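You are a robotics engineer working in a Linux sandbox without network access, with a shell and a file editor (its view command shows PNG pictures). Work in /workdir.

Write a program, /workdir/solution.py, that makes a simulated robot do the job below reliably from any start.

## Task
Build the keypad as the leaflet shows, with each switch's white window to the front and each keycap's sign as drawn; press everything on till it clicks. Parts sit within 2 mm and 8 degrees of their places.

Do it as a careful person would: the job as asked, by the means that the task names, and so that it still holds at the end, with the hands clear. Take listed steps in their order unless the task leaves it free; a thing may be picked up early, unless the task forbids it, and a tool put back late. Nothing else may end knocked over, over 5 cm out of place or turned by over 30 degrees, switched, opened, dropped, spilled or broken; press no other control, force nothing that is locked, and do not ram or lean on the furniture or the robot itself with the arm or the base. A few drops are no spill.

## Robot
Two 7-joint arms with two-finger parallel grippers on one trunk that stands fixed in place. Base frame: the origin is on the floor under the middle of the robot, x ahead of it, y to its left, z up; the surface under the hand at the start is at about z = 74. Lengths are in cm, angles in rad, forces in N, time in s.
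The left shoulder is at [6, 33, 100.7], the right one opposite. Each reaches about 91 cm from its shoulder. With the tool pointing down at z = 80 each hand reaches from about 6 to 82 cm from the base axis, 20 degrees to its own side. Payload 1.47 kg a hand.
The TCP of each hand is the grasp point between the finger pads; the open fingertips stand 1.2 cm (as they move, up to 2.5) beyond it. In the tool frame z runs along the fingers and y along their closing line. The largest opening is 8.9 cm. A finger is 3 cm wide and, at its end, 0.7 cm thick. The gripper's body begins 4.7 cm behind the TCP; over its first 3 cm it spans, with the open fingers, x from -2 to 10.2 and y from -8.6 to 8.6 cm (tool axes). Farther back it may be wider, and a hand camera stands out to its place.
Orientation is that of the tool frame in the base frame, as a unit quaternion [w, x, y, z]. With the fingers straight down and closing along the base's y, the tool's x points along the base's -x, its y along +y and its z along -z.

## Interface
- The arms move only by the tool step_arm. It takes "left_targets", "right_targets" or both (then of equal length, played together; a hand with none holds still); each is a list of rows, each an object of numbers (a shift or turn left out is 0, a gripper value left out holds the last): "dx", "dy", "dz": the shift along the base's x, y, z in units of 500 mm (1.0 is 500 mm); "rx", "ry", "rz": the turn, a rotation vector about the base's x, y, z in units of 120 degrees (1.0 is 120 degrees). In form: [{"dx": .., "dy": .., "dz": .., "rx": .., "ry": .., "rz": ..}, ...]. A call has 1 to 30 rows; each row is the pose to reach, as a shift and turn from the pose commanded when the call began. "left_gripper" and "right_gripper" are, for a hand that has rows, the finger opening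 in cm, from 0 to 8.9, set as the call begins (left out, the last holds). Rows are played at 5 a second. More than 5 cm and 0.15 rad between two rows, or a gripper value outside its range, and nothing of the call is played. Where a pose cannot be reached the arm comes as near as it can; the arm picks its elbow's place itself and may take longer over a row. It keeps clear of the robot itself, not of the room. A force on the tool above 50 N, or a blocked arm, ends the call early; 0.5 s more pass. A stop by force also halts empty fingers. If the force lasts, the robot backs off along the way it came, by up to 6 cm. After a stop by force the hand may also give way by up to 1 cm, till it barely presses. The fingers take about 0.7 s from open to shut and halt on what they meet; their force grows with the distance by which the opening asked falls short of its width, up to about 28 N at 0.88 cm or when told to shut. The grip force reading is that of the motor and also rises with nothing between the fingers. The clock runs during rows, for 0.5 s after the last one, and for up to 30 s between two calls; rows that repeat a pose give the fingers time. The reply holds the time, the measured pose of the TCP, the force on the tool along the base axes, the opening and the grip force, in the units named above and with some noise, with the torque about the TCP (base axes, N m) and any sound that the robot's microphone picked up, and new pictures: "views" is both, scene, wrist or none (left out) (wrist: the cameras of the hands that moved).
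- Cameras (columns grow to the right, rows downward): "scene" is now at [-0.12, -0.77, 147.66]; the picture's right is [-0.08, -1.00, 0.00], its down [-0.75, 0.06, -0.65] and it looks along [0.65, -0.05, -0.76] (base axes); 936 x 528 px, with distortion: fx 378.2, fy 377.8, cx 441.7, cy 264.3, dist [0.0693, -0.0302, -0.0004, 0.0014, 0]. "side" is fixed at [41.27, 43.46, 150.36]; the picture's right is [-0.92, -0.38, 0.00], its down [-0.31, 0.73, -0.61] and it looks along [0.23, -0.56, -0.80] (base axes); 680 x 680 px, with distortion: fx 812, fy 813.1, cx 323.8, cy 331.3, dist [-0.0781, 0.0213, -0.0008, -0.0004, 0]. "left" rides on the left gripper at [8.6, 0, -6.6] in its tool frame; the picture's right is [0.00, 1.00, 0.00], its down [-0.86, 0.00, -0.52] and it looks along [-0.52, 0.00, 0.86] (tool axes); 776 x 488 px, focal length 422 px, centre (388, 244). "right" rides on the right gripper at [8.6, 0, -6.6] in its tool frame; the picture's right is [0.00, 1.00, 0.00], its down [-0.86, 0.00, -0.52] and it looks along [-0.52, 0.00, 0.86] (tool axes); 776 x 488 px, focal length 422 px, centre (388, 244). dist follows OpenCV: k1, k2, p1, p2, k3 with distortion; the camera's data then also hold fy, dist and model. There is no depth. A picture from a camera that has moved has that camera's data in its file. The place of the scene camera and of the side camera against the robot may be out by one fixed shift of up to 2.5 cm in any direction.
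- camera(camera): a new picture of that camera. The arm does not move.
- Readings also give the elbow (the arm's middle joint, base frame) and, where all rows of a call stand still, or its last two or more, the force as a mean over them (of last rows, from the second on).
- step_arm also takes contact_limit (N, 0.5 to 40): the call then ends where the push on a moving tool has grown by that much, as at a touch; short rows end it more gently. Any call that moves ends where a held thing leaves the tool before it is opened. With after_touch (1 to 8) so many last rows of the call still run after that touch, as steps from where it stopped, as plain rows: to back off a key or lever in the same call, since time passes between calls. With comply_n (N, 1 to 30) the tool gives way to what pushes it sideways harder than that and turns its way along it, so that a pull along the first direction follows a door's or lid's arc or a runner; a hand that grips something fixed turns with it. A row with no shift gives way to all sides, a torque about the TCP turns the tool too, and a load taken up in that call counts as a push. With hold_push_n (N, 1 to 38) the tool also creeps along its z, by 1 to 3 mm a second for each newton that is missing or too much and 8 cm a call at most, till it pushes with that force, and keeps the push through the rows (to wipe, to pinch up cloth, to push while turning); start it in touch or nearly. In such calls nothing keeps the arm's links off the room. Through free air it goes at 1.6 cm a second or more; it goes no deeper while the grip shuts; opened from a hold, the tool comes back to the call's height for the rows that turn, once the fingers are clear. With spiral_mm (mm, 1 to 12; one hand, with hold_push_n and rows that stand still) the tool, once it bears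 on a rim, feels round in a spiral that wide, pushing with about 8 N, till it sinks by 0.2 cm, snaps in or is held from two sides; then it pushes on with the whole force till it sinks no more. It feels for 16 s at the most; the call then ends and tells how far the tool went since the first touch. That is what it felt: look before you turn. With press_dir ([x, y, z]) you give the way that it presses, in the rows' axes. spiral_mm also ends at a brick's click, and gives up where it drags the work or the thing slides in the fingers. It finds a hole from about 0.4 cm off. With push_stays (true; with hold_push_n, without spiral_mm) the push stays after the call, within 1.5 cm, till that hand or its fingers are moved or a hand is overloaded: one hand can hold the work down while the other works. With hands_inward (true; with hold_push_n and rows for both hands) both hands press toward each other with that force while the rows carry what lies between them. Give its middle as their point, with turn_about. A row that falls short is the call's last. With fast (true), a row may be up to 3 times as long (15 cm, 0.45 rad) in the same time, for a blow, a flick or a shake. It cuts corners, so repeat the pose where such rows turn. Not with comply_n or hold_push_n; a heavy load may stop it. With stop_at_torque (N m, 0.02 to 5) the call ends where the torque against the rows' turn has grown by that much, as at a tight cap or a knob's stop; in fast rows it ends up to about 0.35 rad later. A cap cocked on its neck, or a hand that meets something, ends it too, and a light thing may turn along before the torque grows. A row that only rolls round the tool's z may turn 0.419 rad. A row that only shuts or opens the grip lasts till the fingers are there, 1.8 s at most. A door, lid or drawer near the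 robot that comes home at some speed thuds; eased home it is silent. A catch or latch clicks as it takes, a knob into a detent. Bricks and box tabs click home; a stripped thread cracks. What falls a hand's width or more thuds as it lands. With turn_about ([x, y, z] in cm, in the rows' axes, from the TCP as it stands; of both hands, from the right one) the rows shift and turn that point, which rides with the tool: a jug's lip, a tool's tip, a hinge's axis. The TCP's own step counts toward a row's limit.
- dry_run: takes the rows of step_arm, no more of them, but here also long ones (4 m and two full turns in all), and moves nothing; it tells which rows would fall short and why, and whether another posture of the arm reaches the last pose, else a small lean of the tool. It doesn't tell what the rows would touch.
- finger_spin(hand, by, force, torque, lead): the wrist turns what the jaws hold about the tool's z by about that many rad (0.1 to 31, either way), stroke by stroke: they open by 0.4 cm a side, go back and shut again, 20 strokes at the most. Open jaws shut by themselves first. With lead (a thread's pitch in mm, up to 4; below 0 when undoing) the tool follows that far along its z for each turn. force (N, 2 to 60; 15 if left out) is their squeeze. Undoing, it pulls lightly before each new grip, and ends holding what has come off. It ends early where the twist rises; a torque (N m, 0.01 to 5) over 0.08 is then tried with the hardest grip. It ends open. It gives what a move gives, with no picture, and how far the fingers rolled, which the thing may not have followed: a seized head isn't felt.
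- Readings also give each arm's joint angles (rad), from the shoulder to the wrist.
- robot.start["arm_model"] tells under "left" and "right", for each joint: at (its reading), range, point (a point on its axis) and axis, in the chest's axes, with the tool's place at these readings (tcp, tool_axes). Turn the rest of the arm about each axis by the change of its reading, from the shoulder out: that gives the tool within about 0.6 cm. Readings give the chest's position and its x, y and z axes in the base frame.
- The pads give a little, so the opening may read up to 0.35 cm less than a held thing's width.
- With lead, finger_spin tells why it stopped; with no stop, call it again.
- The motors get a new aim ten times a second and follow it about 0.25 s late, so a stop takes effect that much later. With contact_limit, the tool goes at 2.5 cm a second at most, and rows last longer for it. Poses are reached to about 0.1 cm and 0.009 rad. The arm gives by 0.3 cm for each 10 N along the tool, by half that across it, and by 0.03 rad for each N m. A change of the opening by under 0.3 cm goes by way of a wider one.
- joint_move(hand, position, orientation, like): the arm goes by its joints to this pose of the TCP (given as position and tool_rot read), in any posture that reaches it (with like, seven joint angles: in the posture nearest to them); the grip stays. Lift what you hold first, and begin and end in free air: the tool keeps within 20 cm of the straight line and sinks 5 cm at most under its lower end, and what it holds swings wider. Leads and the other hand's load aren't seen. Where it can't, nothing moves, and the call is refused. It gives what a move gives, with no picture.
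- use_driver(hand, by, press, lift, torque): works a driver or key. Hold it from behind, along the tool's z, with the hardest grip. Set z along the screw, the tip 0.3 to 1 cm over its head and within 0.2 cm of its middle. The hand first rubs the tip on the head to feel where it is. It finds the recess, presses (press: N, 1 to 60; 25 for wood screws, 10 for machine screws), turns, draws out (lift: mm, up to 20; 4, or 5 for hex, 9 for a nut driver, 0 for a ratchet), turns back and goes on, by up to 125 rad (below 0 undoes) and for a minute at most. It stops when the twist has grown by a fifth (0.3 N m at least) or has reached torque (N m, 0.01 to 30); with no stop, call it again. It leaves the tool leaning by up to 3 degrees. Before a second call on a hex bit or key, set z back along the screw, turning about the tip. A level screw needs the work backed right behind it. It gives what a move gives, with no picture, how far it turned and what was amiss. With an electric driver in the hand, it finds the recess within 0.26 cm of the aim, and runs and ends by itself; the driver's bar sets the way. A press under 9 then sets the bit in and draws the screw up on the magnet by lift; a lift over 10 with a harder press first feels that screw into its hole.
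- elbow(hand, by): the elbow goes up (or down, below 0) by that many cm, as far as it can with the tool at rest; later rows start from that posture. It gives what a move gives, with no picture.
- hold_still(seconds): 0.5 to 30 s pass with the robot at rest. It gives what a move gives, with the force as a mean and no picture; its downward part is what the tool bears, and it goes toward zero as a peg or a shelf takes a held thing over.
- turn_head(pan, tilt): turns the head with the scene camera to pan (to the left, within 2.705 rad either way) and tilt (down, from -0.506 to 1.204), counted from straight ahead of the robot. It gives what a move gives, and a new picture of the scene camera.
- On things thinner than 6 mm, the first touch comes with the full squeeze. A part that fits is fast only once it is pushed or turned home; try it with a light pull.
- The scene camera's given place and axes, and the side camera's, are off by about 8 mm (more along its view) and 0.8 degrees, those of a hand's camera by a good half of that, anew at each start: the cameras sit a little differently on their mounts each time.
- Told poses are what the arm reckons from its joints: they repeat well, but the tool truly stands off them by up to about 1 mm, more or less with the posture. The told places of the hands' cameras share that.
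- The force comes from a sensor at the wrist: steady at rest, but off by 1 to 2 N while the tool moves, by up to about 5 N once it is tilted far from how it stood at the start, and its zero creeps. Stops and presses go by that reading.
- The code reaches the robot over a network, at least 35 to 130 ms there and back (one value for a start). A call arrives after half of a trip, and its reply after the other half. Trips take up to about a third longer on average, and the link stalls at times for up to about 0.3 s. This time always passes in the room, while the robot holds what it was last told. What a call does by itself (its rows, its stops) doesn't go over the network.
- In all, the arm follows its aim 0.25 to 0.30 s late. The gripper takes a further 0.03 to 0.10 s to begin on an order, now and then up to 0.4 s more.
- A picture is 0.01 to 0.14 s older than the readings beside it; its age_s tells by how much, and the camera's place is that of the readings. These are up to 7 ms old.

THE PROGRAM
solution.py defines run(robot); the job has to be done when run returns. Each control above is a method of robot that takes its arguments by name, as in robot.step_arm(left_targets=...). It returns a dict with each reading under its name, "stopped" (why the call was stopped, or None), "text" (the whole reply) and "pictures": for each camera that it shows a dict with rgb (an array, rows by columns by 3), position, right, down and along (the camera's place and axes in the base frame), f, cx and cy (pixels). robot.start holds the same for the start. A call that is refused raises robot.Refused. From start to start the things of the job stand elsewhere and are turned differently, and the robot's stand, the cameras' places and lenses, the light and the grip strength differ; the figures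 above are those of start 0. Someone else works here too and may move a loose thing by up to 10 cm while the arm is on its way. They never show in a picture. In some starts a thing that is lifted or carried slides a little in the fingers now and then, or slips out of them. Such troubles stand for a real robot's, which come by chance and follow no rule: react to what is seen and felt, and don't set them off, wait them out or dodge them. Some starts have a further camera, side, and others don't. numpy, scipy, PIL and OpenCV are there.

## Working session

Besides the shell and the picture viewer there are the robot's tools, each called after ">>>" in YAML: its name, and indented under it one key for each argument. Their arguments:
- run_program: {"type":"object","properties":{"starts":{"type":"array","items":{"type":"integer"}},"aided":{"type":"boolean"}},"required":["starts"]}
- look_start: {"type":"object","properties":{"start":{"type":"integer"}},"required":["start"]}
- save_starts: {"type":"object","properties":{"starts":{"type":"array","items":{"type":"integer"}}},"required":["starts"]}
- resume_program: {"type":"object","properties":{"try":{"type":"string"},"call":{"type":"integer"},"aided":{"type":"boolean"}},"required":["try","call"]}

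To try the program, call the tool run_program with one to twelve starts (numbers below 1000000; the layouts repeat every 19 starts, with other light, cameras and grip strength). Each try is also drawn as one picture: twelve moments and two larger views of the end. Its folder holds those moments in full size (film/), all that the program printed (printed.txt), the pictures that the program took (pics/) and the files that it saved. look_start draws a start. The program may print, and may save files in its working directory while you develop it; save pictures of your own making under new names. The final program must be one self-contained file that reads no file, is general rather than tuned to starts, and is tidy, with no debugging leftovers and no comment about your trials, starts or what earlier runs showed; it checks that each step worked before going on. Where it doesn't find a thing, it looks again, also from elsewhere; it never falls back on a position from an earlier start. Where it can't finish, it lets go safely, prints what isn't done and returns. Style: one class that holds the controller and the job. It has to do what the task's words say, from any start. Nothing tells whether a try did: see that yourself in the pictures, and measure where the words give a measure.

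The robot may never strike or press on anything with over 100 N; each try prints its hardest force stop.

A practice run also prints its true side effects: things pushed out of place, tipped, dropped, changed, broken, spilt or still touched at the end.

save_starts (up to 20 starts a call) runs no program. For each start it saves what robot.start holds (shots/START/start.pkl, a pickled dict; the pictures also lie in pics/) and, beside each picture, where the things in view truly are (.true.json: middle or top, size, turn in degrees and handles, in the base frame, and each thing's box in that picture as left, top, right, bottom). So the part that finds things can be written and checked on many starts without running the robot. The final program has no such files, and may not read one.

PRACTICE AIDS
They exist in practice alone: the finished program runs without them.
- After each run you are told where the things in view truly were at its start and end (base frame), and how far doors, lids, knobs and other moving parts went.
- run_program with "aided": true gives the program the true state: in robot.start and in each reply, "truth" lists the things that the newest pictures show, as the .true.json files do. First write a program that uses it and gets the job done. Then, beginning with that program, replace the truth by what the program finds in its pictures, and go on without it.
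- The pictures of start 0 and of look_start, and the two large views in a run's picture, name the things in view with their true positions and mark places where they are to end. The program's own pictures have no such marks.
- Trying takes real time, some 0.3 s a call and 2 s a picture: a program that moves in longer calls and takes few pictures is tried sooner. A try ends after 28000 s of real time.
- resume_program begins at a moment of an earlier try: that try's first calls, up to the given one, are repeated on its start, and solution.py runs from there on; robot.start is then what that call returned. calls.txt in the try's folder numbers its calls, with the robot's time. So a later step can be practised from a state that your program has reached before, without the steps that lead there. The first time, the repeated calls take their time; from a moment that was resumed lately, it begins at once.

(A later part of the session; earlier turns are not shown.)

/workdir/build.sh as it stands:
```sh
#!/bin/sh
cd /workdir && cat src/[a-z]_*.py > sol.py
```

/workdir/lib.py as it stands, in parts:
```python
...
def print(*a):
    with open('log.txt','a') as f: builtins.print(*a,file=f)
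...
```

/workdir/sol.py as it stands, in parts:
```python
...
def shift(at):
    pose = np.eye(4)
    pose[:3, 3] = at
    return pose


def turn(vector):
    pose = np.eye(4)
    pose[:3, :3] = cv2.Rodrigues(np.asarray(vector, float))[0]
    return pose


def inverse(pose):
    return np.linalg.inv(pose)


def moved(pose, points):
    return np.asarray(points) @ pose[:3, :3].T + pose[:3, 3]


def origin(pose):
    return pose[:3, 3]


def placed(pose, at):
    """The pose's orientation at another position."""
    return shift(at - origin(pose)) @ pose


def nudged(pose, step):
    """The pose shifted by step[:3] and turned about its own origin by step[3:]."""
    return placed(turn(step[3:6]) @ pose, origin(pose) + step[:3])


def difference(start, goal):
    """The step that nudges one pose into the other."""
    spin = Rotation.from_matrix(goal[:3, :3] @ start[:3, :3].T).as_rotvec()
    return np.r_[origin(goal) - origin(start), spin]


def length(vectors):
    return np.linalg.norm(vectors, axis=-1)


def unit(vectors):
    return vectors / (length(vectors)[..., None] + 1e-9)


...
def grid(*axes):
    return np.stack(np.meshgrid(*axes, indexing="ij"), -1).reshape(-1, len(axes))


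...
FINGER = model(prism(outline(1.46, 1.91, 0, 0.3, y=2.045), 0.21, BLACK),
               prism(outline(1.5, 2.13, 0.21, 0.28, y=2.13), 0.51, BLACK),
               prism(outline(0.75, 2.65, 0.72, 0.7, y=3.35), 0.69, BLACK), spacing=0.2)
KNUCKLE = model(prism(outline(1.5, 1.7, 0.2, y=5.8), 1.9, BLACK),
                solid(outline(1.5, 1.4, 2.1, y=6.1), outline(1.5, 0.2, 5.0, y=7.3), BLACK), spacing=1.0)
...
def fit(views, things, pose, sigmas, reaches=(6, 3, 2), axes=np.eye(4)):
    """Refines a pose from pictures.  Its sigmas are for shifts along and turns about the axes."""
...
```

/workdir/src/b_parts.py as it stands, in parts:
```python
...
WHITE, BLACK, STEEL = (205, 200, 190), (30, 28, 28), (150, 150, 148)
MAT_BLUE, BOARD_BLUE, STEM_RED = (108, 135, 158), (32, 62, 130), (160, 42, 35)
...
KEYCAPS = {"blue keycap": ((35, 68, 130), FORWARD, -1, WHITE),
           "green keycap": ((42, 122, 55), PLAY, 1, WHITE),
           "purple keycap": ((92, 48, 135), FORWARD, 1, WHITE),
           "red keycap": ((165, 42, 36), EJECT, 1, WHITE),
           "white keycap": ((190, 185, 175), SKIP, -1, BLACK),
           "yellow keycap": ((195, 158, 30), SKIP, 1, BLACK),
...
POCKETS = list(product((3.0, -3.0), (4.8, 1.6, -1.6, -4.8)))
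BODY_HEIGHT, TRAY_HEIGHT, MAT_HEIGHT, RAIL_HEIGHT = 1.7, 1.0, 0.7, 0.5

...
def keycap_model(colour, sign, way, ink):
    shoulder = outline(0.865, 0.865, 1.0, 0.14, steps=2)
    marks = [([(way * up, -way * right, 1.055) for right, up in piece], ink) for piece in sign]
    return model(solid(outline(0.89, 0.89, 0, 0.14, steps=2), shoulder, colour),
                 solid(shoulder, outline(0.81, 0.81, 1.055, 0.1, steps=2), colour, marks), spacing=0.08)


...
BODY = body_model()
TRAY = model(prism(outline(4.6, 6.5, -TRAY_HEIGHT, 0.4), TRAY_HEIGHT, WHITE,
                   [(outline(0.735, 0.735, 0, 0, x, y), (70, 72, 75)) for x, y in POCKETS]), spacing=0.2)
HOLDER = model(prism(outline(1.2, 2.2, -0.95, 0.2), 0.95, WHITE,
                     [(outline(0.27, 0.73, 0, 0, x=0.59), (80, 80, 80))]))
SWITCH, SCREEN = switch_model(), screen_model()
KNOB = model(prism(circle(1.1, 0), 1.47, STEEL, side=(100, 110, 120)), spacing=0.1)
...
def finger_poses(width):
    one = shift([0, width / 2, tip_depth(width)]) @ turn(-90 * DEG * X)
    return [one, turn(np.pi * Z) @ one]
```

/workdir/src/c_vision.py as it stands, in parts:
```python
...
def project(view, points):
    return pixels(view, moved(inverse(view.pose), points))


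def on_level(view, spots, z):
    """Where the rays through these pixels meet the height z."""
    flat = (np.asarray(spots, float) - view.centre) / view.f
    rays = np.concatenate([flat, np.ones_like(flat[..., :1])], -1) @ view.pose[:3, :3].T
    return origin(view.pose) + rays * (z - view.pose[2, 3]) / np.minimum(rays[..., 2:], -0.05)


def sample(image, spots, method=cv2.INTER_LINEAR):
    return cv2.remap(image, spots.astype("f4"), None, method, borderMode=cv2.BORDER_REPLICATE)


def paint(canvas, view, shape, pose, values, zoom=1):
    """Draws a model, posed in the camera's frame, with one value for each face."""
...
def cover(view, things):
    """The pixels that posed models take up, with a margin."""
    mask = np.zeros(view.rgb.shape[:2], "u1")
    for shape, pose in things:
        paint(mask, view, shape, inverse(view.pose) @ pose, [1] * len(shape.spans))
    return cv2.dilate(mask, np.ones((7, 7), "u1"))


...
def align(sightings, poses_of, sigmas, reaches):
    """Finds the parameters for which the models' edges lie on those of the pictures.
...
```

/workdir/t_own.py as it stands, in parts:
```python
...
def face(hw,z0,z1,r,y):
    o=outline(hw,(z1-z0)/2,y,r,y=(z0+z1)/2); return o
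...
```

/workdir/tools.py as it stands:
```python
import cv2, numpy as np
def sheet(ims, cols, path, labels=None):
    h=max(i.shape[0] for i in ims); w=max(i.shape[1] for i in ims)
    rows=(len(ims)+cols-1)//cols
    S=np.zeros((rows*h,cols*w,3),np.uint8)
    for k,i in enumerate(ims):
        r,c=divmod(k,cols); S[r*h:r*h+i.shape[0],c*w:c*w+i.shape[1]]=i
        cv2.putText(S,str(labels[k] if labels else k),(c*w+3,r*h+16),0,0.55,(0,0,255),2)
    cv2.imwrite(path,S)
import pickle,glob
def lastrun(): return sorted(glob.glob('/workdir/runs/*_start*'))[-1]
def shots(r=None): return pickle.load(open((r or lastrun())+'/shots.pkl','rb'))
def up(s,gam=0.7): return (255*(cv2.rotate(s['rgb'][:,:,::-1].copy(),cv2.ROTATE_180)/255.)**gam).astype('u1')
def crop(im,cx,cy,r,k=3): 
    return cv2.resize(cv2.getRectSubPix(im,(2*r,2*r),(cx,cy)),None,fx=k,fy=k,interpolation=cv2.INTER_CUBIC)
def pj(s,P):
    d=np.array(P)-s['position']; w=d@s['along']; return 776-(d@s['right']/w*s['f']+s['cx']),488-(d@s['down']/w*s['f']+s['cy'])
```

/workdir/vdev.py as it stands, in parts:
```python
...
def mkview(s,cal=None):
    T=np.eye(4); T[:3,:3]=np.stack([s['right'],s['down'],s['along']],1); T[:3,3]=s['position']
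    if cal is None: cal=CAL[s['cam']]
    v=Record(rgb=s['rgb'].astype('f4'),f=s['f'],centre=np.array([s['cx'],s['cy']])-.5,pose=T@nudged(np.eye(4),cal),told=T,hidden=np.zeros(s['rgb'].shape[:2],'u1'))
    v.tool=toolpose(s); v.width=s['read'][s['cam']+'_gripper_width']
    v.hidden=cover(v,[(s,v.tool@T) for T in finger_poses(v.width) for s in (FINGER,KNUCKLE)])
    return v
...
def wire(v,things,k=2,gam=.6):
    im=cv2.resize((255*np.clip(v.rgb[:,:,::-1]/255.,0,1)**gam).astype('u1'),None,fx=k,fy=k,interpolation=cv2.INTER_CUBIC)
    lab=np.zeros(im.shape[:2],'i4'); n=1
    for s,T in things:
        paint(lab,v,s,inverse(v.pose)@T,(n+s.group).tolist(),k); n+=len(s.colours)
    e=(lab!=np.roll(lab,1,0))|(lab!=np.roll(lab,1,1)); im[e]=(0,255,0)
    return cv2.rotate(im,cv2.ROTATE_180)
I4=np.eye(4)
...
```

View /workdir/v/a.png

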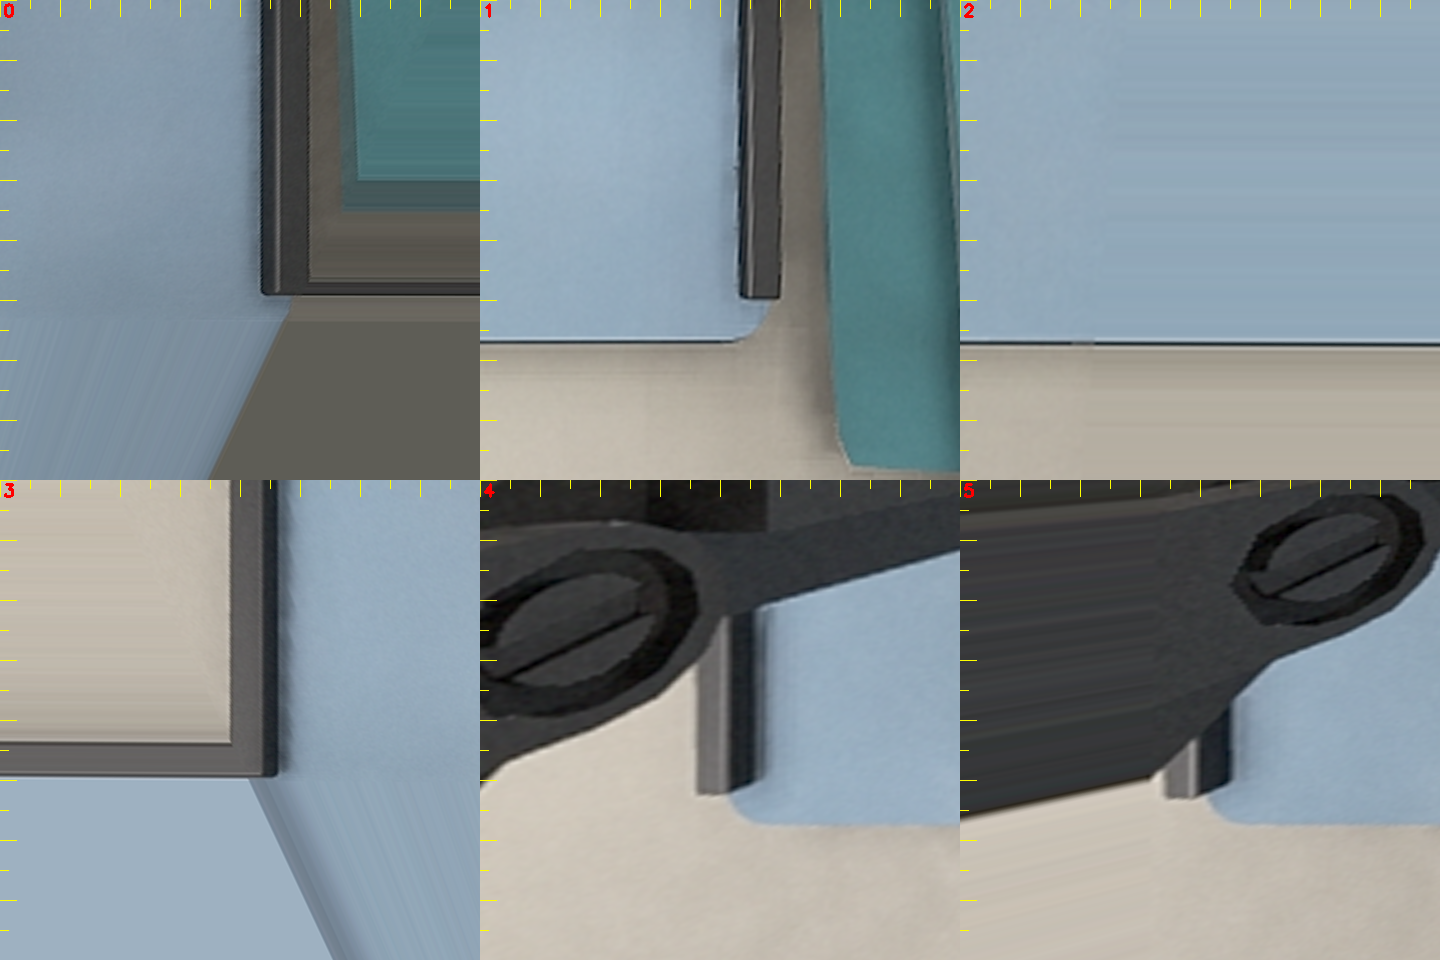

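```bash
cd /workdir && sed -i 's/= 1.7, 1.0, 0.7, 0.5/= 1.7, 1.0, 0.7, 0.4/' src/b_parts.py && cat >> src/b_parts.py <<'EOF'


def lying(shape, down):
    """The model's pose on level ground, over the origin, with that direction downward."""
    axis = np.cross(down, -Z)
    pose = turn(np.arccos(np.clip(-down[2], -1, 1)) * (unit(axis) if length(axis) > 1e-4 else X))
    return shift([*-moved(pose, shape.middle)[:2], -moved(pose, shape.points)[:, 2].min()]) @ pose


def stable_poses(shape):
    """All ways in which the model can lie."""
    points = shape.points - shape.centres.mean(0) * Z * 0.5 - shape.middle * Z * 0.5
    downs = []
    for *down, offset in sorted(ConvexHull(points).equations.tolist(), key=lambda face: -face[3]):
        rocked = unit(np.array(down) + 0.04 * grid(*[(-1, 0, 1)] * 3))
        steady = (rocked @ points.T).max(1).min() > -offset - 1e-3
        if steady and all(other @ down < 0.96 for other in downs):
            downs.append(np.array(down))
    return [lying(shape, down) for down in downs]


def kind_of(name, shape, colour, count, usual, others=None, **more):
    return Record(name=name, shape=shape, colour=np.array(colour, float), count=count, usual=usual,
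                  others=others or stable_poses(shape), **more)


KINDS = [kind_of("switch", SWITCH, STEM_RED, 8, [np.eye(4)]),
         kind_of("screen", SCREEN, BOARD_BLUE, 1,
                 [lying(SCREEN, -np.array([np.sin(a), 0, np.cos(a)])) for a in (0, 0.45, 0.8)]),
         *(kind_of(name, keycap_model(*look), look[0], 1, [np.eye(4)]) for name, look in KEYCAPS.items()),
         kind_of("knob", KNOB, STEEL, 2, [np.eye(4)], [lying(KNOB, X)])]
EOF
cat > src/d_finding.py <<'EOF'


# ---------------------------------------------------------------- finding things

def overhead(view, centre, half, density):
    """The picture as a camera at the same place would see it looking straight down."""
    size = 2 * int(half * density) + 1
    top = Record(pose=placed(turn(np.pi * X), origin(view.pose)), centre=np.zeros(2),
                 f=density * (view.pose[2, 3] - centre[2]))
    top.centre = size // 2 - project(top, centre)
    spots = grid(np.arange(size), np.arange(size))[:, ::-1].reshape(size, size, 2)
    spots = project(view, on_level(top, spots, centre[2]))
    blur = 0.4 * view.f / length(centre - origin(view.pose)) / density
    top.rgb = sample(cv2.GaussianBlur(view.rgb, (0, 0), max(blur, 0.3)), spots)
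    top.hidden = cv2.remap(view.hidden, spots.astype("f4"), None, cv2.INTER_NEAREST, borderValue=1)
    return top


def search(view, things, seeds, radius):
    """Slides each seed pose over the picture; returns (likeness, pose), the likeliest first."""
    shape = things[0][0]
    centre = moved(seeds[0], shape.middle)
    density = 12 / np.sqrt(shape.radius)
    ray = unit(centre - origin(view.pose))
    top = overhead(view, centre, radius + shape.radius / max(-ray[2], 0.4) + 0.5, density)
    if top.hidden.mean() > 0.9:
        return []
    ground = np.median(top.rgb[top.hidden == 0], axis=0)
    top.rgb[top.hidden > 0] = ground
    spots = np.vstack([project(top, moved(seed, shape.points)) for seed in seeds])
    reach = int(radius * density)
    low = np.maximum(spots.min(0) - 2, reach).astype(int)
    high = np.minimum(spots.max(0) + 4, len(top.rgb) - reach).astype(int)
    window = top.rgb[low[1] - reach:high[1] + reach, low[0] - reach:high[0] + reach]
    frame, camera = Record(f=top.f, centre=top.centre - low), inverse(top.pose)
    blank = np.tile(ground, (*(2 * (high - low))[::-1], 1))
    found = []
    for seed in seeds:
        canvas = blank.copy()
        for piece, own in things:
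            light = 0.72 + 0.28 * (piece.normals @ (seed @ own)[2, :3])
            paint(canvas, frame, piece, camera @ seed @ own,
                  (piece.colours[piece.group] * light[:, None]).tolist(), 2)
        template = cv2.resize(canvas, None, fx=0.5, fy=0.5, interpolation=cv2.INTER_AREA)
        _, likeness, _, spot = cv2.minMaxLoc(cv2.matchTemplate(window, template, cv2.TM_CCOEFF_NORMED))
        found.append((likeness, shift([(spot[0] - reach) / density, (reach - spot[1]) / density, 0]) @ seed))
    return sorted(found, key=lambda match: -match[0])


def recognise(view, things, seeds, radius, sigmas):
    """The best of the likeliest seeds once their edges are fitted: its score and its pose."""
    tried, best = [], (0.0, seeds[0])
    matches = search(view, things, seeds, radius)
    for likeness, pose in matches:
        if len(tried) == 3 or likeness < max(0.3, matches[0][0] - 0.12):
            break
        if all(length(difference(pose, other)[3:]) > 0.6 for other in tried):
            tried.append(pose)
            pose, share = fit([view], things, pose, sigmas, (4, 3, 2))
            best = max(best, (np.sqrt(likeness * share), pose), key=lambda match: match[0])
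    return best


def turned_about(poses, at, steps=24):
    return [shift(at) @ turn(2 * np.pi * k / steps * Z) @ pose for pose in poses for k in range(steps)]


def hue(rgb):
    shade = np.log(rgb + 20.0)
    return shade - shade.mean(-1, keepdims=True)


def blobs(top, colour, size, count):
    """The middles of the patches of about this colour and size that stand out from the ground."""
    ground = cv2.medianBlur(np.clip(top.rgb, 0, 255).astype("u1"), 31)
    apart = length(np.log(top.rgb + 20.0) - np.log(ground + 20.0))
    apart += 2 * length(hue(top.rgb) - hue(ground))
    unlike = length(hue(top.rgb) - hue(colour)) / (0.08 + 0.25 * length(hue(colour)))
    dark = np.clip(np.log(0.4 * colour.sum() / (top.rgb.sum(2) + 1)), 0, None) / 0.2
    like = np.exp(-0.5 * (unlike ** 2 + dark ** 2)) * np.clip(apart / 0.4, 0, 1) * (top.hidden == 0)
    like = cv2.GaussianBlur(like, (0, 0), size)
    like -= cv2.GaussianBlur(like, (0, 0), 2 * size)
    rows, columns = np.nonzero((like == ndimage.maximum_filter(like, int(5 * size))) & (like > 0.04))
    order = np.argsort(-like[rows, columns])[:count]
    return np.c_[columns, rows][order]
EOF
./build.sh
cat > t_find.py <<'EOF'
from vdev import *
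import time,copy,sys
for k in KINDS[:3]: print(k.name,[np.round(-T[2,:3],2).tolist() for T in k.others])
def wb(v):
    im=v.rgb[v.hidden==0]; blue=(im[:,2]>im[:,0]*1.12)&(im[:,2]>70)&(im[:,2]>im[:,1]*1.04); v.rgb=v.rgb*(np.array(MAT_BLUE)/np.median(im[blue],0)).astype('f4')
ims=[]
for run in sys.argv[1:]:
    S=shots('runs/'+run)
    for s in S[:2]:
        v=mkview(s,np.zeros(6)); wb(v); t=time.time()
        c=np.array([60,0,76.])
        sc,B=recognise(v,[(BODY,I4)],turned_about([I4],[60,0,76.4],36),30,[.5,.5,.5,.01,.01,.1])
        st,T=recognise(v,[(TRAY,I4)],turned_about([I4],[60,10,75.7],36),30,[.5,.5,.5,.01,.01,.1])
        sh,H=recognise(v,[(HOLDER,I4)],turned_about([I4],[65,10,75.7],24),25,[.5,.5,.5,.01,.01,.1])
        print(run,s['cam'],'body %.2f'%sc,difference(I4,B)[[0,1,2,5]],'tray %.2f'%st,difference(I4,T)[[0,1,2,5]],'holder %.2f'%sh,difference(I4,H)[[0,1,2,5]],'%.1fs'%(time.time()-t))
        t=time.time(); top=overhead(v,np.array([62,0,75.5]),45,5); found=[]; out=''
        for k in KINDS:
            res=[]
            for spot in blobs(top,k.colour,1.5 if k.name=='switch' else 3,k.count+4):
                z=75.7 if k.name=='switch' else 74.7
                at=on_level(top,spot,z+.8)*[1,1,0]+z*Z
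                sc,P=recognise(v,[(k.shape,I4)],turned_about(k.usual,at,1 if k.name=='knob' else 24),.8,[.3,.3,.3]+([.2]*3 if k.name=='screen' else [.02,.02,.2]))
                res.append((sc,P))
            res.sort(key=lambda r:-r[0]); out+=' | '+k.name[:4]+' '+' '.join('%d'%(100*r[0]) for r in res[:k.count])+' /'+' '.join('%d'%(100*r[0]) for r in res[k.count:k.count+1])
            found+=[(k.shape,P) for sc,P in res[:k.count] if sc>.5]
        print('   ',out,'%.1fs'%(time.time()-t))
        ims.append(wire(v,[(BODY,B),(TRAY,T),(HOLDER,H)]+found,1,.8))
sheet(ims[:6],2,'v/a.png')
EOF
python3 t_find.py 008_start19 008_start22 008_start24 008_start20 008_start21 007_start11 007_start12 007_start13
```

```text
switch [[-0.0, 0.97, 0.23], [-0.0, -0.97, 0.23], [0.98, -0.0, 0.19], [-0.99, -0.0, 0.13], [-0.96, -0.0, -0.27], [0.96, -0.0, -0.27], [-0.0, -0.96, -0.27], [-0.0, 0.96, -0.27], [-0.0, 0.67, 0.74], [-0.0, -0.67, 0.74], [0.65, -0.0, 0.76], [-0.61, -0.0, 0.79], [0.59, -0.0, -0.81], [-0.0, 0.59, -0.81], [-0.0, -0.59, -0.81], [-0.59, -0.0, -0.81], [-0.0, -0.0, 1.0], [0.37, 0.37, 0.85], [0.37, -0.37, 0.85], [-0.37, 0.37, 0.85], [-0.37, -0.37, 0.85], [0.31, -0.31, -0.9], [0.31, 0.31, -0.9], [-0.31, 0.31, -0.9], [-0.31, -0.31, -0.9], [-0.0, -0.0, -1.0], [-0.68, -0.68, 0.29], [0.68, -0.68, 0.29], [-0.68, 0.68, 0.29], [0.68, 0.68, 0.29], [0.58, 0.58, -0.58], [0.58, -0.58, -0.58], [-0.58, -0.58, -0.58], [-0.58, 0.58, -0.58]]
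screen [[-0.0, -0.0, 1.0], [-0.46, -0.0, -0.89], [1.0, -0.0, -0.0], [-1.0, -0.0, -0.0], [-0.0, 1.0, -0.0], [-0.0, -1.0, -0.0]]
blue keycap [[-0.0, -0.0, 1.0], [-0.0, -0.0, -1.0], [-0.0, 1.0, 0.02], [1.0, -0.0, 0.02], [-0.0, -1.0, 0.02], [-1.0, -0.0, 0.02]]
008_start19 left body 0.80 [64.909 -8.036 76.901  0.001] tray 0.81 [63.771  8.796 76.341  0.002] holder 0.90 [74.647 11.061 75.821  0.011] 1.8s
     | swit 90 90 88 87 87 86 85 83 /43 | scre 59 /55 | blue 37 /35 | gree 0 /0 | purp  / | red  58 /53 | whit 37 /0 | yell 88 / | oran 72 /35 | pink 62 /60 | knob 46 42 /40 3.7s
008_start19 right body 0.88 [64.834 -7.505 76.884 -0.008] tray 0.56 [64.472 10.001 75.444 -0.005] holder 0.49 [84.014  1.092 75.676 -0.003] 1.8s
     | swit 87 86 84 83 79 78 55 42 /42 | scre 31 /26 | blue 91 /0 | gree 90 / | purp 91 /38 | red  91 /74 | whit 83 /41 | yell 87 /61 | oran 92 /80 | pink 84 /57 | knob 83 53 /48 4.4s
008_start22 left body 0.81 [59.734 -7.265 75.44   0.001] tray 0.78 [58.695  9.496 75.078 -0.   ] holder 0.90 [68.798 11.875 75.549  0.002] 1.8s
     | swit 87 87 84 84 84 83 83 81 /50 | scre 42 /37 | blue 53 /42 | gree 0 /0 | purp  / | red  81 /65 | whit 60 /0 | yell 89 /0 | oran 74 /72 | pink 60 /49 | knob 66 41 /40 3.3s
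008_start22 right body 0.89 [60.139 -8.079 76.696 -0.01 ] tray 0.74 [59.381  8.745 75.849 -0.009] holder 0.90 [69.943 10.961 75.705 -0.012] 1.9s
     | swit 86 86 85 85 83 82 80 73 /45 | scre 60 /33 | blue 89 /34 | gree 89 / | purp 91 /31 | red  92 /73 | whit 84 /34 | yell 89 /58 | oran 93 /79 | pink 85 /63 | knob 72 52 /44 4.3s
008_start24 left body 0.52 [ 59.851 -11.893  76.511  -0.001] tray 0.79 [58.946  3.895 75.645  0.001] holder 0.90 [69.482  6.259 75.606  0.005] 1.5s
     | swit 88 88 87 85 85 85 84 84 /47 | scre 76 /49 | blue 38 /34 | gree 0 /0 | purp  / | red  52 /47 | whit 33 /0 | yell  / | oran 49 / | pink 48 /48 | knob 44 37 /35 3.5s
008_start24 right body 0.83 [ 59.645 -13.417  76.933   0.001] tray 0.72 [58.692  3.368 76.114 -3.138] holder 0.58 [70.335  6.949 75.72  -1.57 ] 1.9s
     | swit 89 87 87 86 86 83 80 77 /49 | scre 35 /33 | blue 88 /22 | gree 91 / | purp 91 /37 | red  92 /76 | whit 86 /40 | yell 91 /61 | oran 93 /78 | pink 89 /45 | knob 78 51 /50 3.9s
008_start20 left body 0.89 [59.345  1.994 76.039  0.001] tray 0.79 [58.368 18.722 75.437 -0.   ] holder 0.89 [68.631 20.985 75.501 -0.   ] 1.8s
     | swit 89 89 88 88 86 86 85 47 /47 | scre 88 /68 | blue 66 /43 | gree 0 / | purp 94 /38 | red  95 /80 | whit 79 /33 | yell 91 /62 | oran 93 /85 | pink 88 /46 | knob 74 46 /36 4.0s
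008_start20 right body 0.85 [60.278  1.875 75.898  0.005] tray 0.62 [59.175 18.466 75.502  0.005] holder 0.74 [69.512 20.652 75.619  0.001] 1.9s
     | swit 81 78 76 74 41 39 38 36 /36 | scre 31 /29 | blue 86 /28 | gree 91 / | purp 87 /35 | red  85 /72 | whit 65 /44 | yell 84 /52 | oran 91 /68 | pink 77 /45 | knob 43 37 /34 5.2s
008_start21 left body 0.87 [59.768 -3.142 77.002 -0.009] tray 0.82 [58.885 13.631 76.393 -0.006] holder 0.91 [69.702 15.874 75.91  -0.009] 2.0s
     | swit 89 88 88 88 87 86 85 84 /43 | scre 71 /57 | blue 34 /0 | gree 0 /0 | purp 60 / | red  92 /56 | whit 84 /0 | yell 92 /0 | oran 80 /76 | pink 59 /56 | knob 45 45 /37 4.6s
008_start21 right body 0.72 [59.882 -3.139 75.308 -0.008] tray 0.73 [58.936 13.437 74.869 -0.006] holder 0.76 [68.777 14.851 75.605 -0.007] 2.1s
     | swit 71 71 69 67 66 65 65 38 /38 | scre 33 /0 | blue 87 /0 | gree 87 /0 | purp 87 /31 | red  90 /63 | whit 70 /41 | yell 85 /51 | oran 82 /79 | pink 79 /59 | knob 70 69 /48 5.3s
007_start11 left body 0.08 [ 46.129 -10.362  76.416   0.006] tray 0.81 [68.41   9.184 76.105  0.006] holder 0.91 [79.168 11.525 75.693  0.005] 1.8s
     | swit 84 80 78 77 76 76 75 70 /49 | scre 78 /41 | blue 38 /0 | gree 0 /0 | purp 82 / | red  95 /52 | whit 77 /0 | yell 90 / | oran 86 /79 | pink 52 /52 | knob 65 53 /41 3.7s
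007_start11 right body 0.90 [69.906 -8.161 76.549  0.006] tray 0.64 [68.82   8.552 75.794  0.005] holder 0.00 [65.  10.  75.7  0. ] 1.9s
     | swit 80 76 72 71 44 42 41 39 /38 | scre 62 /46 | blue 89 /39 | gree 94 /0 | purp 91 /36 | red  93 /78 | whit 79 /32 | yell 88 /62 | oran 93 /83 | pink 83 /54 | knob 70 58 /0 3.9s
007_start12 left body 0.79 [69.833  1.634 76.699 -0.01 ] tray 0.83 [68.929 18.354 76.071 -0.009] holder 0.92 [79.91  20.69  75.603 -0.003] 1.5s
     | swit 87 84 83 83 81 80 79 76 /42 | scre 75 /73 | blue 94 /34 | gree 94 /0 | purp 79 /40 | red  95 /82 | whit 69 /0 | yell 64 / | oran 94 /84 | pink 88 /48 | knob 83 75 /42 3.7s
007_start12 right body 0.41 [69.215  0.862 76.255  0.001] tray 0.66 [68.335 18.571 75.128  0.01 ] holder 0.77 [78.318 20.358 75.437 -0.003] 1.5s
     | swit 77 75 74 72 70 69 69 44 /42 | scre 33 /33 | blue 91 /24 | gree 91 /12 | purp 92 /41 | red  93 /77 | whit 77 /46 | yell 86 /61 | oran 92 /74 | pink 84 /49 | knob 82 77 /54 3.7s
007_start13 left body 0.78 [60.095 -2.97  75.07  -0.007] tray 0.78 [59.18  13.725 74.563 -0.005] holder 0.85 [69.009 15.877 75.461 -0.005] 1.4s
     | swit 81 79 75 75 74 72 47 45 /42 | scre 77 /36 | blue 40 /19 | gree 0 / | purp 83 /36 | red  83 /76 | whit 76 /0 | yell 84 /60 | oran 86 /70 | pink 83 /47 | knob 54 44 /39 3.5s
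007_start13 right body 0.80 [59.445 -3.364 76.439  0.003] tray 0.74 [58.445 13.405 75.828  0.002] holder 0.91 [69.019 15.798 75.68  -0.001] 1.6s
     | swit 84 83 82 81 81 81 78 76 /45 | scre 30 /29 | blue 92 /45 | gree 89 / | purp 90 /32 | red  93 /75 | whit 83 /31 | yell 87 /59 | oran 93 /78 | pink 85 /45 | knob 77 52 /40 3.2s
```

View /workdir/v/a.png

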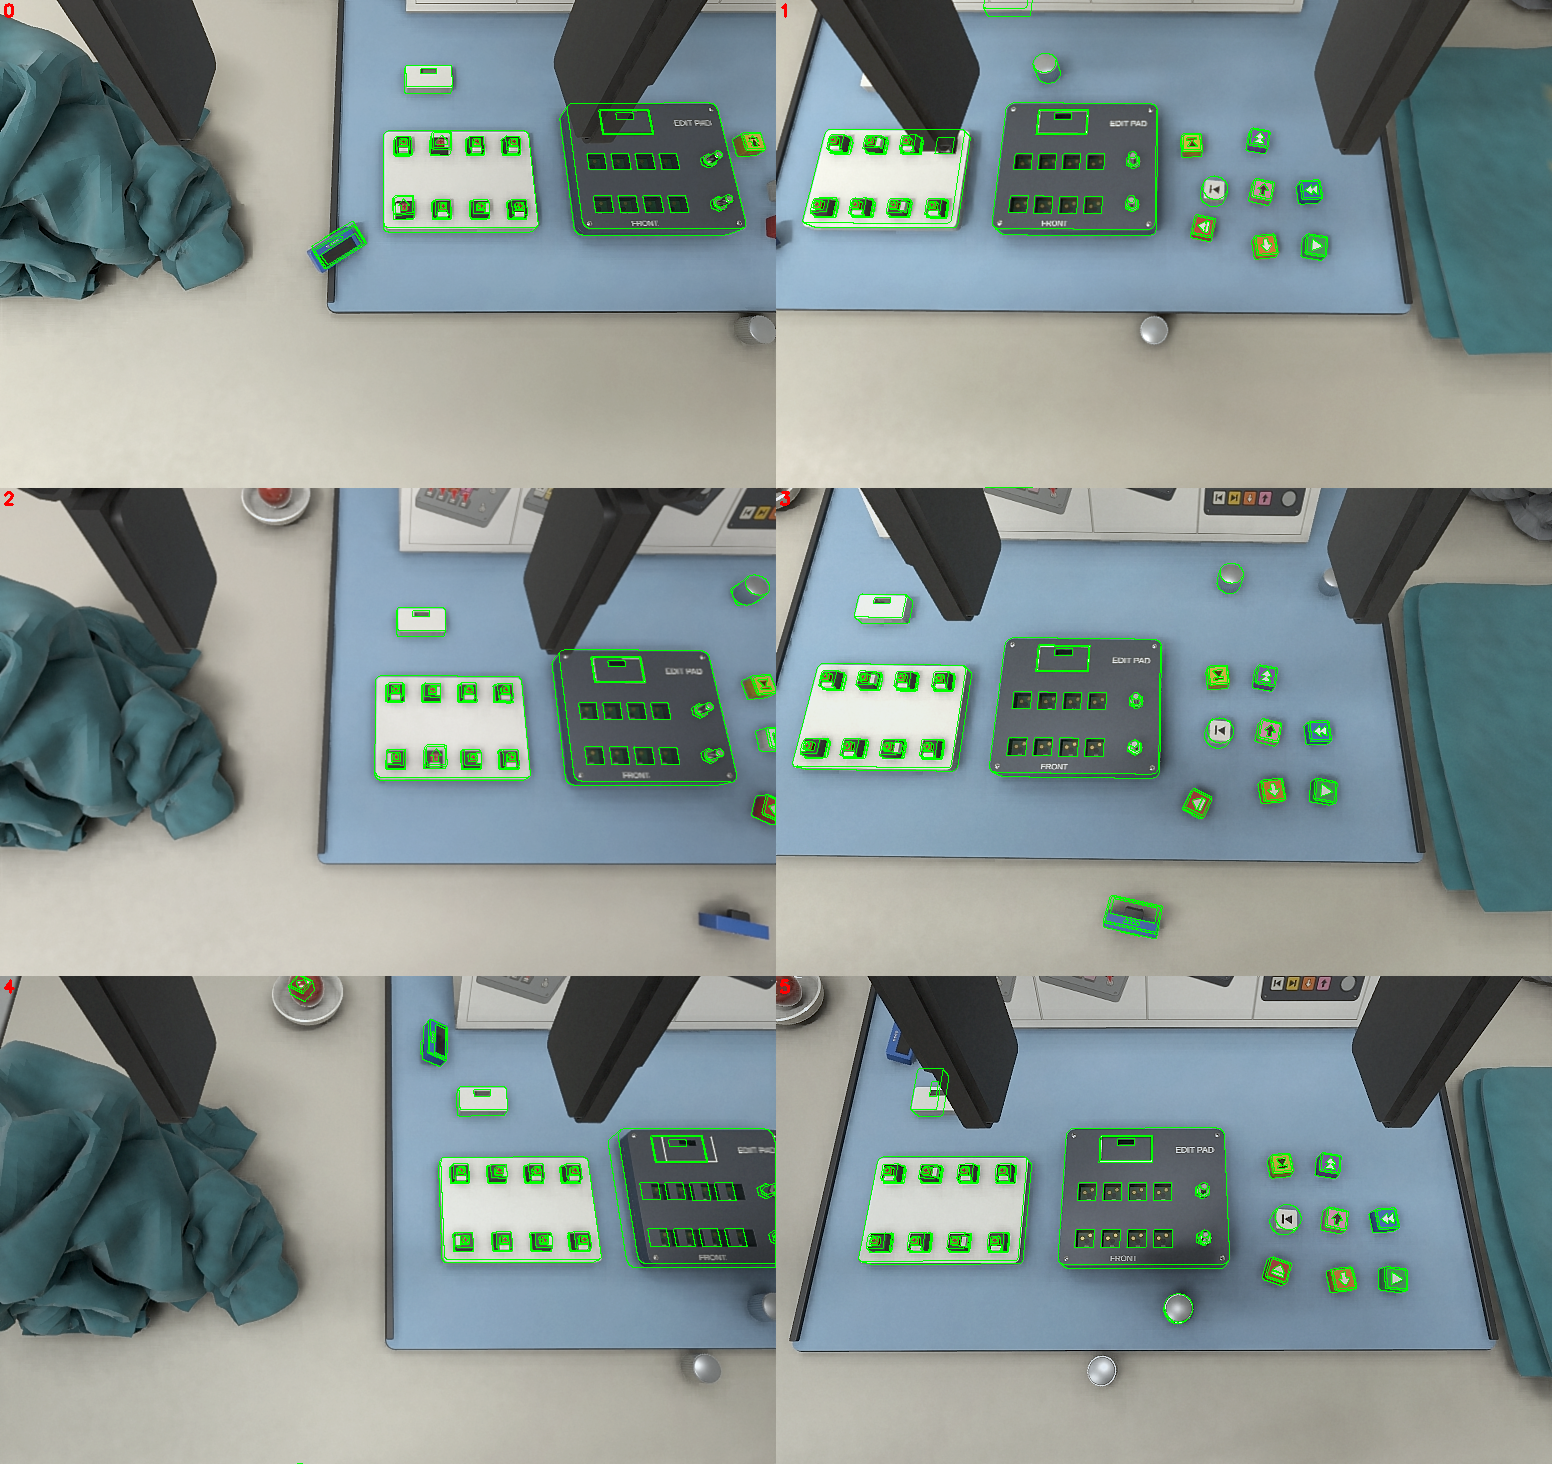

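```bash
cd /workdir && cat >> src/d_finding.py <<'EOF'


def fingers_in(view):
    """The robot's own fingers as a sighting, without the linkage that half hides them."""
    bare = Record(**vars(view))
    bare.hidden = cover(view, [(KNUCKLE, view.tool @ pose) for pose in finger_poses(view.width)])
    return bare, [(FINGER, pose) for pose in finger_poses(view.width)]


def mount_from_fingers(view):
    """A first estimate of how far the camera sits from its told place, from its own fingers."""
    sighting, told = fingers_in(view), inverse(view.told) @ view.tool
    results = []
    for ahead in np.arange(-1.6, 1.7, 0.4):
        x, shares = align([sighting], lambda x: [shift(-x - ahead * Z) @ told], [0.6, 0.6, 0.3],
                          (50, 10, 4))
        results.append((shares[0], np.r_[x + ahead * Z, 0, 0, 0]))
    return max(results, key=lambda result: result[0])[1]


def calibrate(views, mount, body):
    """Fits the camera's mounting error and the body's pose to the body and fingers in the views."""
    count = len(views)

    def poses_of(x):
        cameras = [inverse(view.told @ nudged(np.eye(4), mount + x[:6])) for view in views]
        slack = x[12:].reshape(count, 4)
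        return ([camera @ shift(off[:3]) @ nudged(body, x[6:12]) for camera, off in zip(cameras, slack)]
                + [camera @ view.tool @ shift(off[3] * Y)
                   for camera, view, off in zip(cameras, views, slack)])

    sightings = [(view, [(BODY, np.eye(4))]) for view in views] + [fingers_in(view) for view in views]
    sigmas = [0.3] * 3 + [0.012] * 3 + [0.6] * 3 + [0.001, 0.001, 0.03] + [0.04, 0.04, 0.04, 0.06] * count
    x, shares = align(sightings, poses_of, sigmas, (20, 10, 5, 3, 2))
    return mount + x[:6], nudged(body, x[6:12]), np.array(shares)
EOF
./build.sh
cat >> vdev.py <<'EOF'
def wb(v):
    im=v.rgb[v.hidden==0]; blue=(im[:,2]>im[:,0]*1.12)&(im[:,2]>70)&(im[:,2]>im[:,1]*1.04); return (np.array(MAT_BLUE)/np.median(im[blue],0)).astype('f4')
def calview(run,s):
    c=pickle.load(open('/workdir/cals.pkl','rb'))[run,s['cam']]; v=mkview(s,c[0]); v.rgb*=c[2]; return v
EOF
cat > t_cal.py <<'EOF'
from vdev import *
import glob,time
C={}
for run in sorted(glob.glob('runs/00[78]_*')):
    S=shots(run)
    for h in('left','right'):
        SS=[s for s in S if s['cam']==h and s['tag'] not in('pre','grip','held')]
        t=time.time(); m=mount_from_fingers(mkview(SS[0],np.zeros(6))); t1=time.time()-t
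        V=[mkview(s,m) for s in SS]; g=wb(V[0])
        for v in V: v.rgb*=g
        sc,B=max((recognise(v,[(BODY,I4)],turned_about([I4],[60,0,76.4],36),30,[.5,.5,.5,.01,.01,.1]) for v in V[:2]),key=lambda r:r[0])
        B=placed(turn(Z*difference(I4,B)[5]),origin(B))
        m2,B,sh=calibrate(V,m,B); C[run[5:],h]=(m2,B,g)
        print(run[5:],h[0],m[:3],m2,difference(I4,B)[[0,1,2,5]],sh.round(2),'%.1f %.1f'%(t1,time.time()-t))
pickle.dump(C,open('cals.pkl','wb'))
EOF
python3 t_cal.py
```

```text
007_start0 l [ 0.559  0.469 -0.199] [ 0.505  0.418 -0.185 -0.004  0.004 -0.002] [64.757 -8.076 76.178  0.   ] [0.86 0.76 0.72 0.7 ] 0.5 1.8
007_start0 r [ 0.356  0.346 -0.378] [ 0.383  0.311 -0.375 -0.004 -0.002 -0.003] [64.67  -7.807 76.369  0.002] [0.89 0.75 0.83 0.73] 0.5 1.8
007_start10 l [ 0.069  0.107 -0.636] [-0.047  0.111 -0.653 -0.001  0.006 -0.007] [64.769 -3.072 76.316 -0.001] [0.87 0.87 0.8  0.74] 0.4 1.8
007_start10 r [-0.183 -0.171  0.527] [-0.245 -0.129  0.51   0.005  0.004 -0.001] [64.763 -2.792 76.281  0.004] [0.91 0.88 0.77 0.75] 0.4 1.7
007_start11 l [-0.47   0.236  0.382] [-0.455  0.194  0.416 -0.003  0.003  0.005] [70.345 -7.385 75.458  0.144] [0.12 0.09 0.75 0.76] 0.4 1.7
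007_start11 r [0.163 0.194 0.067] [0.129 0.257 0.034 0.007 0.004 0.004] [69.944 -7.915 76.429  0.002] [0.93 0.91 0.83 0.81] 0.4 1.7
007_start12 l [0.146 0.214 0.171] [ 0.1    0.321  0.096  0.011  0.003 -0.006] [69.865  1.915 76.448 -0.003] [0.91 0.89 0.79 0.77] 0.4 1.7
007_start12 r [-0.418  0.027 -0.345] [-0.465 -0.041 -0.298 -0.004  0.005  0.007] [69.745  1.847 76.014  0.001] [0.9  0.92 0.78 0.8 ] 0.3 1.7
007_start13 l [-0.039 -0.018 -1.239] [-0.082  0.012 -1.292  0.002  0.001 -0.005] [59.802 -3.062 76.187 -0.002] [0.79 0.8  0.81 0.68] 0.3 1.7
007_start13 r [0.525 0.259 0.263] [ 0.577  0.272  0.248 -0.001 -0.005  0.   ] [59.777 -2.973 76.277  0.002] [0.87 0.86 0.69 0.78] 0.4 1.8
007_start3 l [-0.194 -0.383  0.503] [-0.15  -0.401  0.519 -0.002  0.     0.004] [59.83  -7.945 76.197  0.002] [0.9  0.87 0.74 0.75] 0.4 1.8
007_start3 r [-0.277 -0.051 -0.993] [-0.274 -0.011 -1.03   0.004 -0.002 -0.004] [59.852 -7.93  76.253  0.003] [0.85 0.82 0.83 0.81] 0.4 1.9
008_start19 l [-0.068 -0.081  0.647] [-0.08  -0.066  0.611  0.003  0.     0.004] [64.773 -8.027 76.385 -0.002] [0.92 0.9  0.89 0.72 0.45 0.7 ] 0.4 2.1
008_start19 r [-0.466  0.011  0.606] [-0.554  0.052  0.549  0.003  0.002 -0.011] [64.818 -7.911 76.405  0.004] [0.94 0.75 0.81 0.76 0.66 0.78] 0.4 1.5
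008_start20 l [-0.03   0.096 -0.167] [-0.032 -0.049 -0.101 -0.014  0.     0.001] [59.755  1.982 76.325 -0.001] [0.91 0.88 0.88 0.82 0.71 0.75] 0.4 2.1
008_start20 r [ 0.419 -0.411 -0.699] [ 0.45  -0.497 -0.741 -0.003 -0.004 -0.001] [59.709  2.164 76.489  0.007] [0.92 0.67 0.76 0.4  0.59 0.82] 0.4 2.1
008_start21 l [ 0.108 -0.164  0.622] [ 0.145 -0.095  0.594  0.009 -0.003 -0.   ] [59.51  -3.132 76.422 -0.01 ] [0.88 0.89 0.87 0.76 0.73 0.76] 0.4 2.1
008_start21 r [ 0.123  0.079 -1.089] [ 0.047 -0.022 -1.105 -0.007  0.003 -0.008] [59.758 -2.904 76.377  0.002] [0.78 0.59 0.75 0.59 0.74 0.78] 0.4 2.0
008_start22 l [-0.488  0.188 -0.462] [-0.364  0.137 -0.481 -0.003 -0.011 -0.001] [59.812 -8.011 76.256 -0.001] [0.83 0.8  0.88 0.75 0.78 0.54] 0.4 2.1
008_start22 r [ 0.038 -0.475  0.28 ] [-0.12  -0.59   0.305 -0.006  0.007 -0.011] [59.757 -7.922 76.405  0.003] [0.94 0.77 0.87 0.57 0.82 0.58] 0.4 1.5
008_start23 l [ 0.526 -0.169  0.047] [ 0.491 -0.193  0.048 -0.002  0.002 -0.002] [59.759 -3.01  76.345 -0.004] [0.88 0.83 0.86 0.81 0.65 0.6 ] 0.4 2.1
008_start23 r [ 0.264  0.004 -0.273] [ 0.068 -0.03  -0.312  0.001  0.011 -0.004] [59.77  -2.883 76.423  0.004] [0.85 0.61 0.79 0.48 0.79 0.73] 0.4 2.1
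008_start24 l [-0.138 -0.08   0.4  ] [-0.068 -0.097  0.386 -0.    -0.008  0.003] [ 59.735 -10.927  76.388  -0.002] [0.46 0.47 0.46 0.76 0.79 0.69] 0.4 2.1
008_start24 r [0.574 0.015 0.483] [ 0.542 -0.055  0.496 -0.     0.    -0.003] [ 59.754 -12.874  76.44    0.005] [0.92 0.74 0.92 0.44 0.62 0.67] 0.4 1.5
008_start25 l [-0.039 -0.18   0.371] [-0.031 -0.149  0.34   0.004 -0.002 -0.003] [64.626  1.908 76.295 -0.005] [0.88 0.88 0.89 0.81 0.54 0.67] 0.4 2.0
008_start25 r [0.023 0.015 0.147] [-0.029  0.024  0.088  0.002  0.003 -0.003] [64.795  2.146 76.37   0.003] [0.92 0.71 0.89 0.7  0.54 0.78] 0.5 2.1
008_start26 l [ 0.418 -0.107 -0.51 ] [ 0.455 -0.085 -0.517  0.003 -0.003 -0.001] [59.823 -3.007 76.482 -0.001] [0.89 0.77 0.86 0.85 0.62 0.57] 0.4 2.0
008_start26 r [-0.012 -0.237  0.456] [-0.04  -0.194  0.393  0.006 -0.    -0.004] [59.729 -2.854 76.336  0.004] [0.79 0.54 0.74 0.68 0.82 0.66] 0.4 2.0
```

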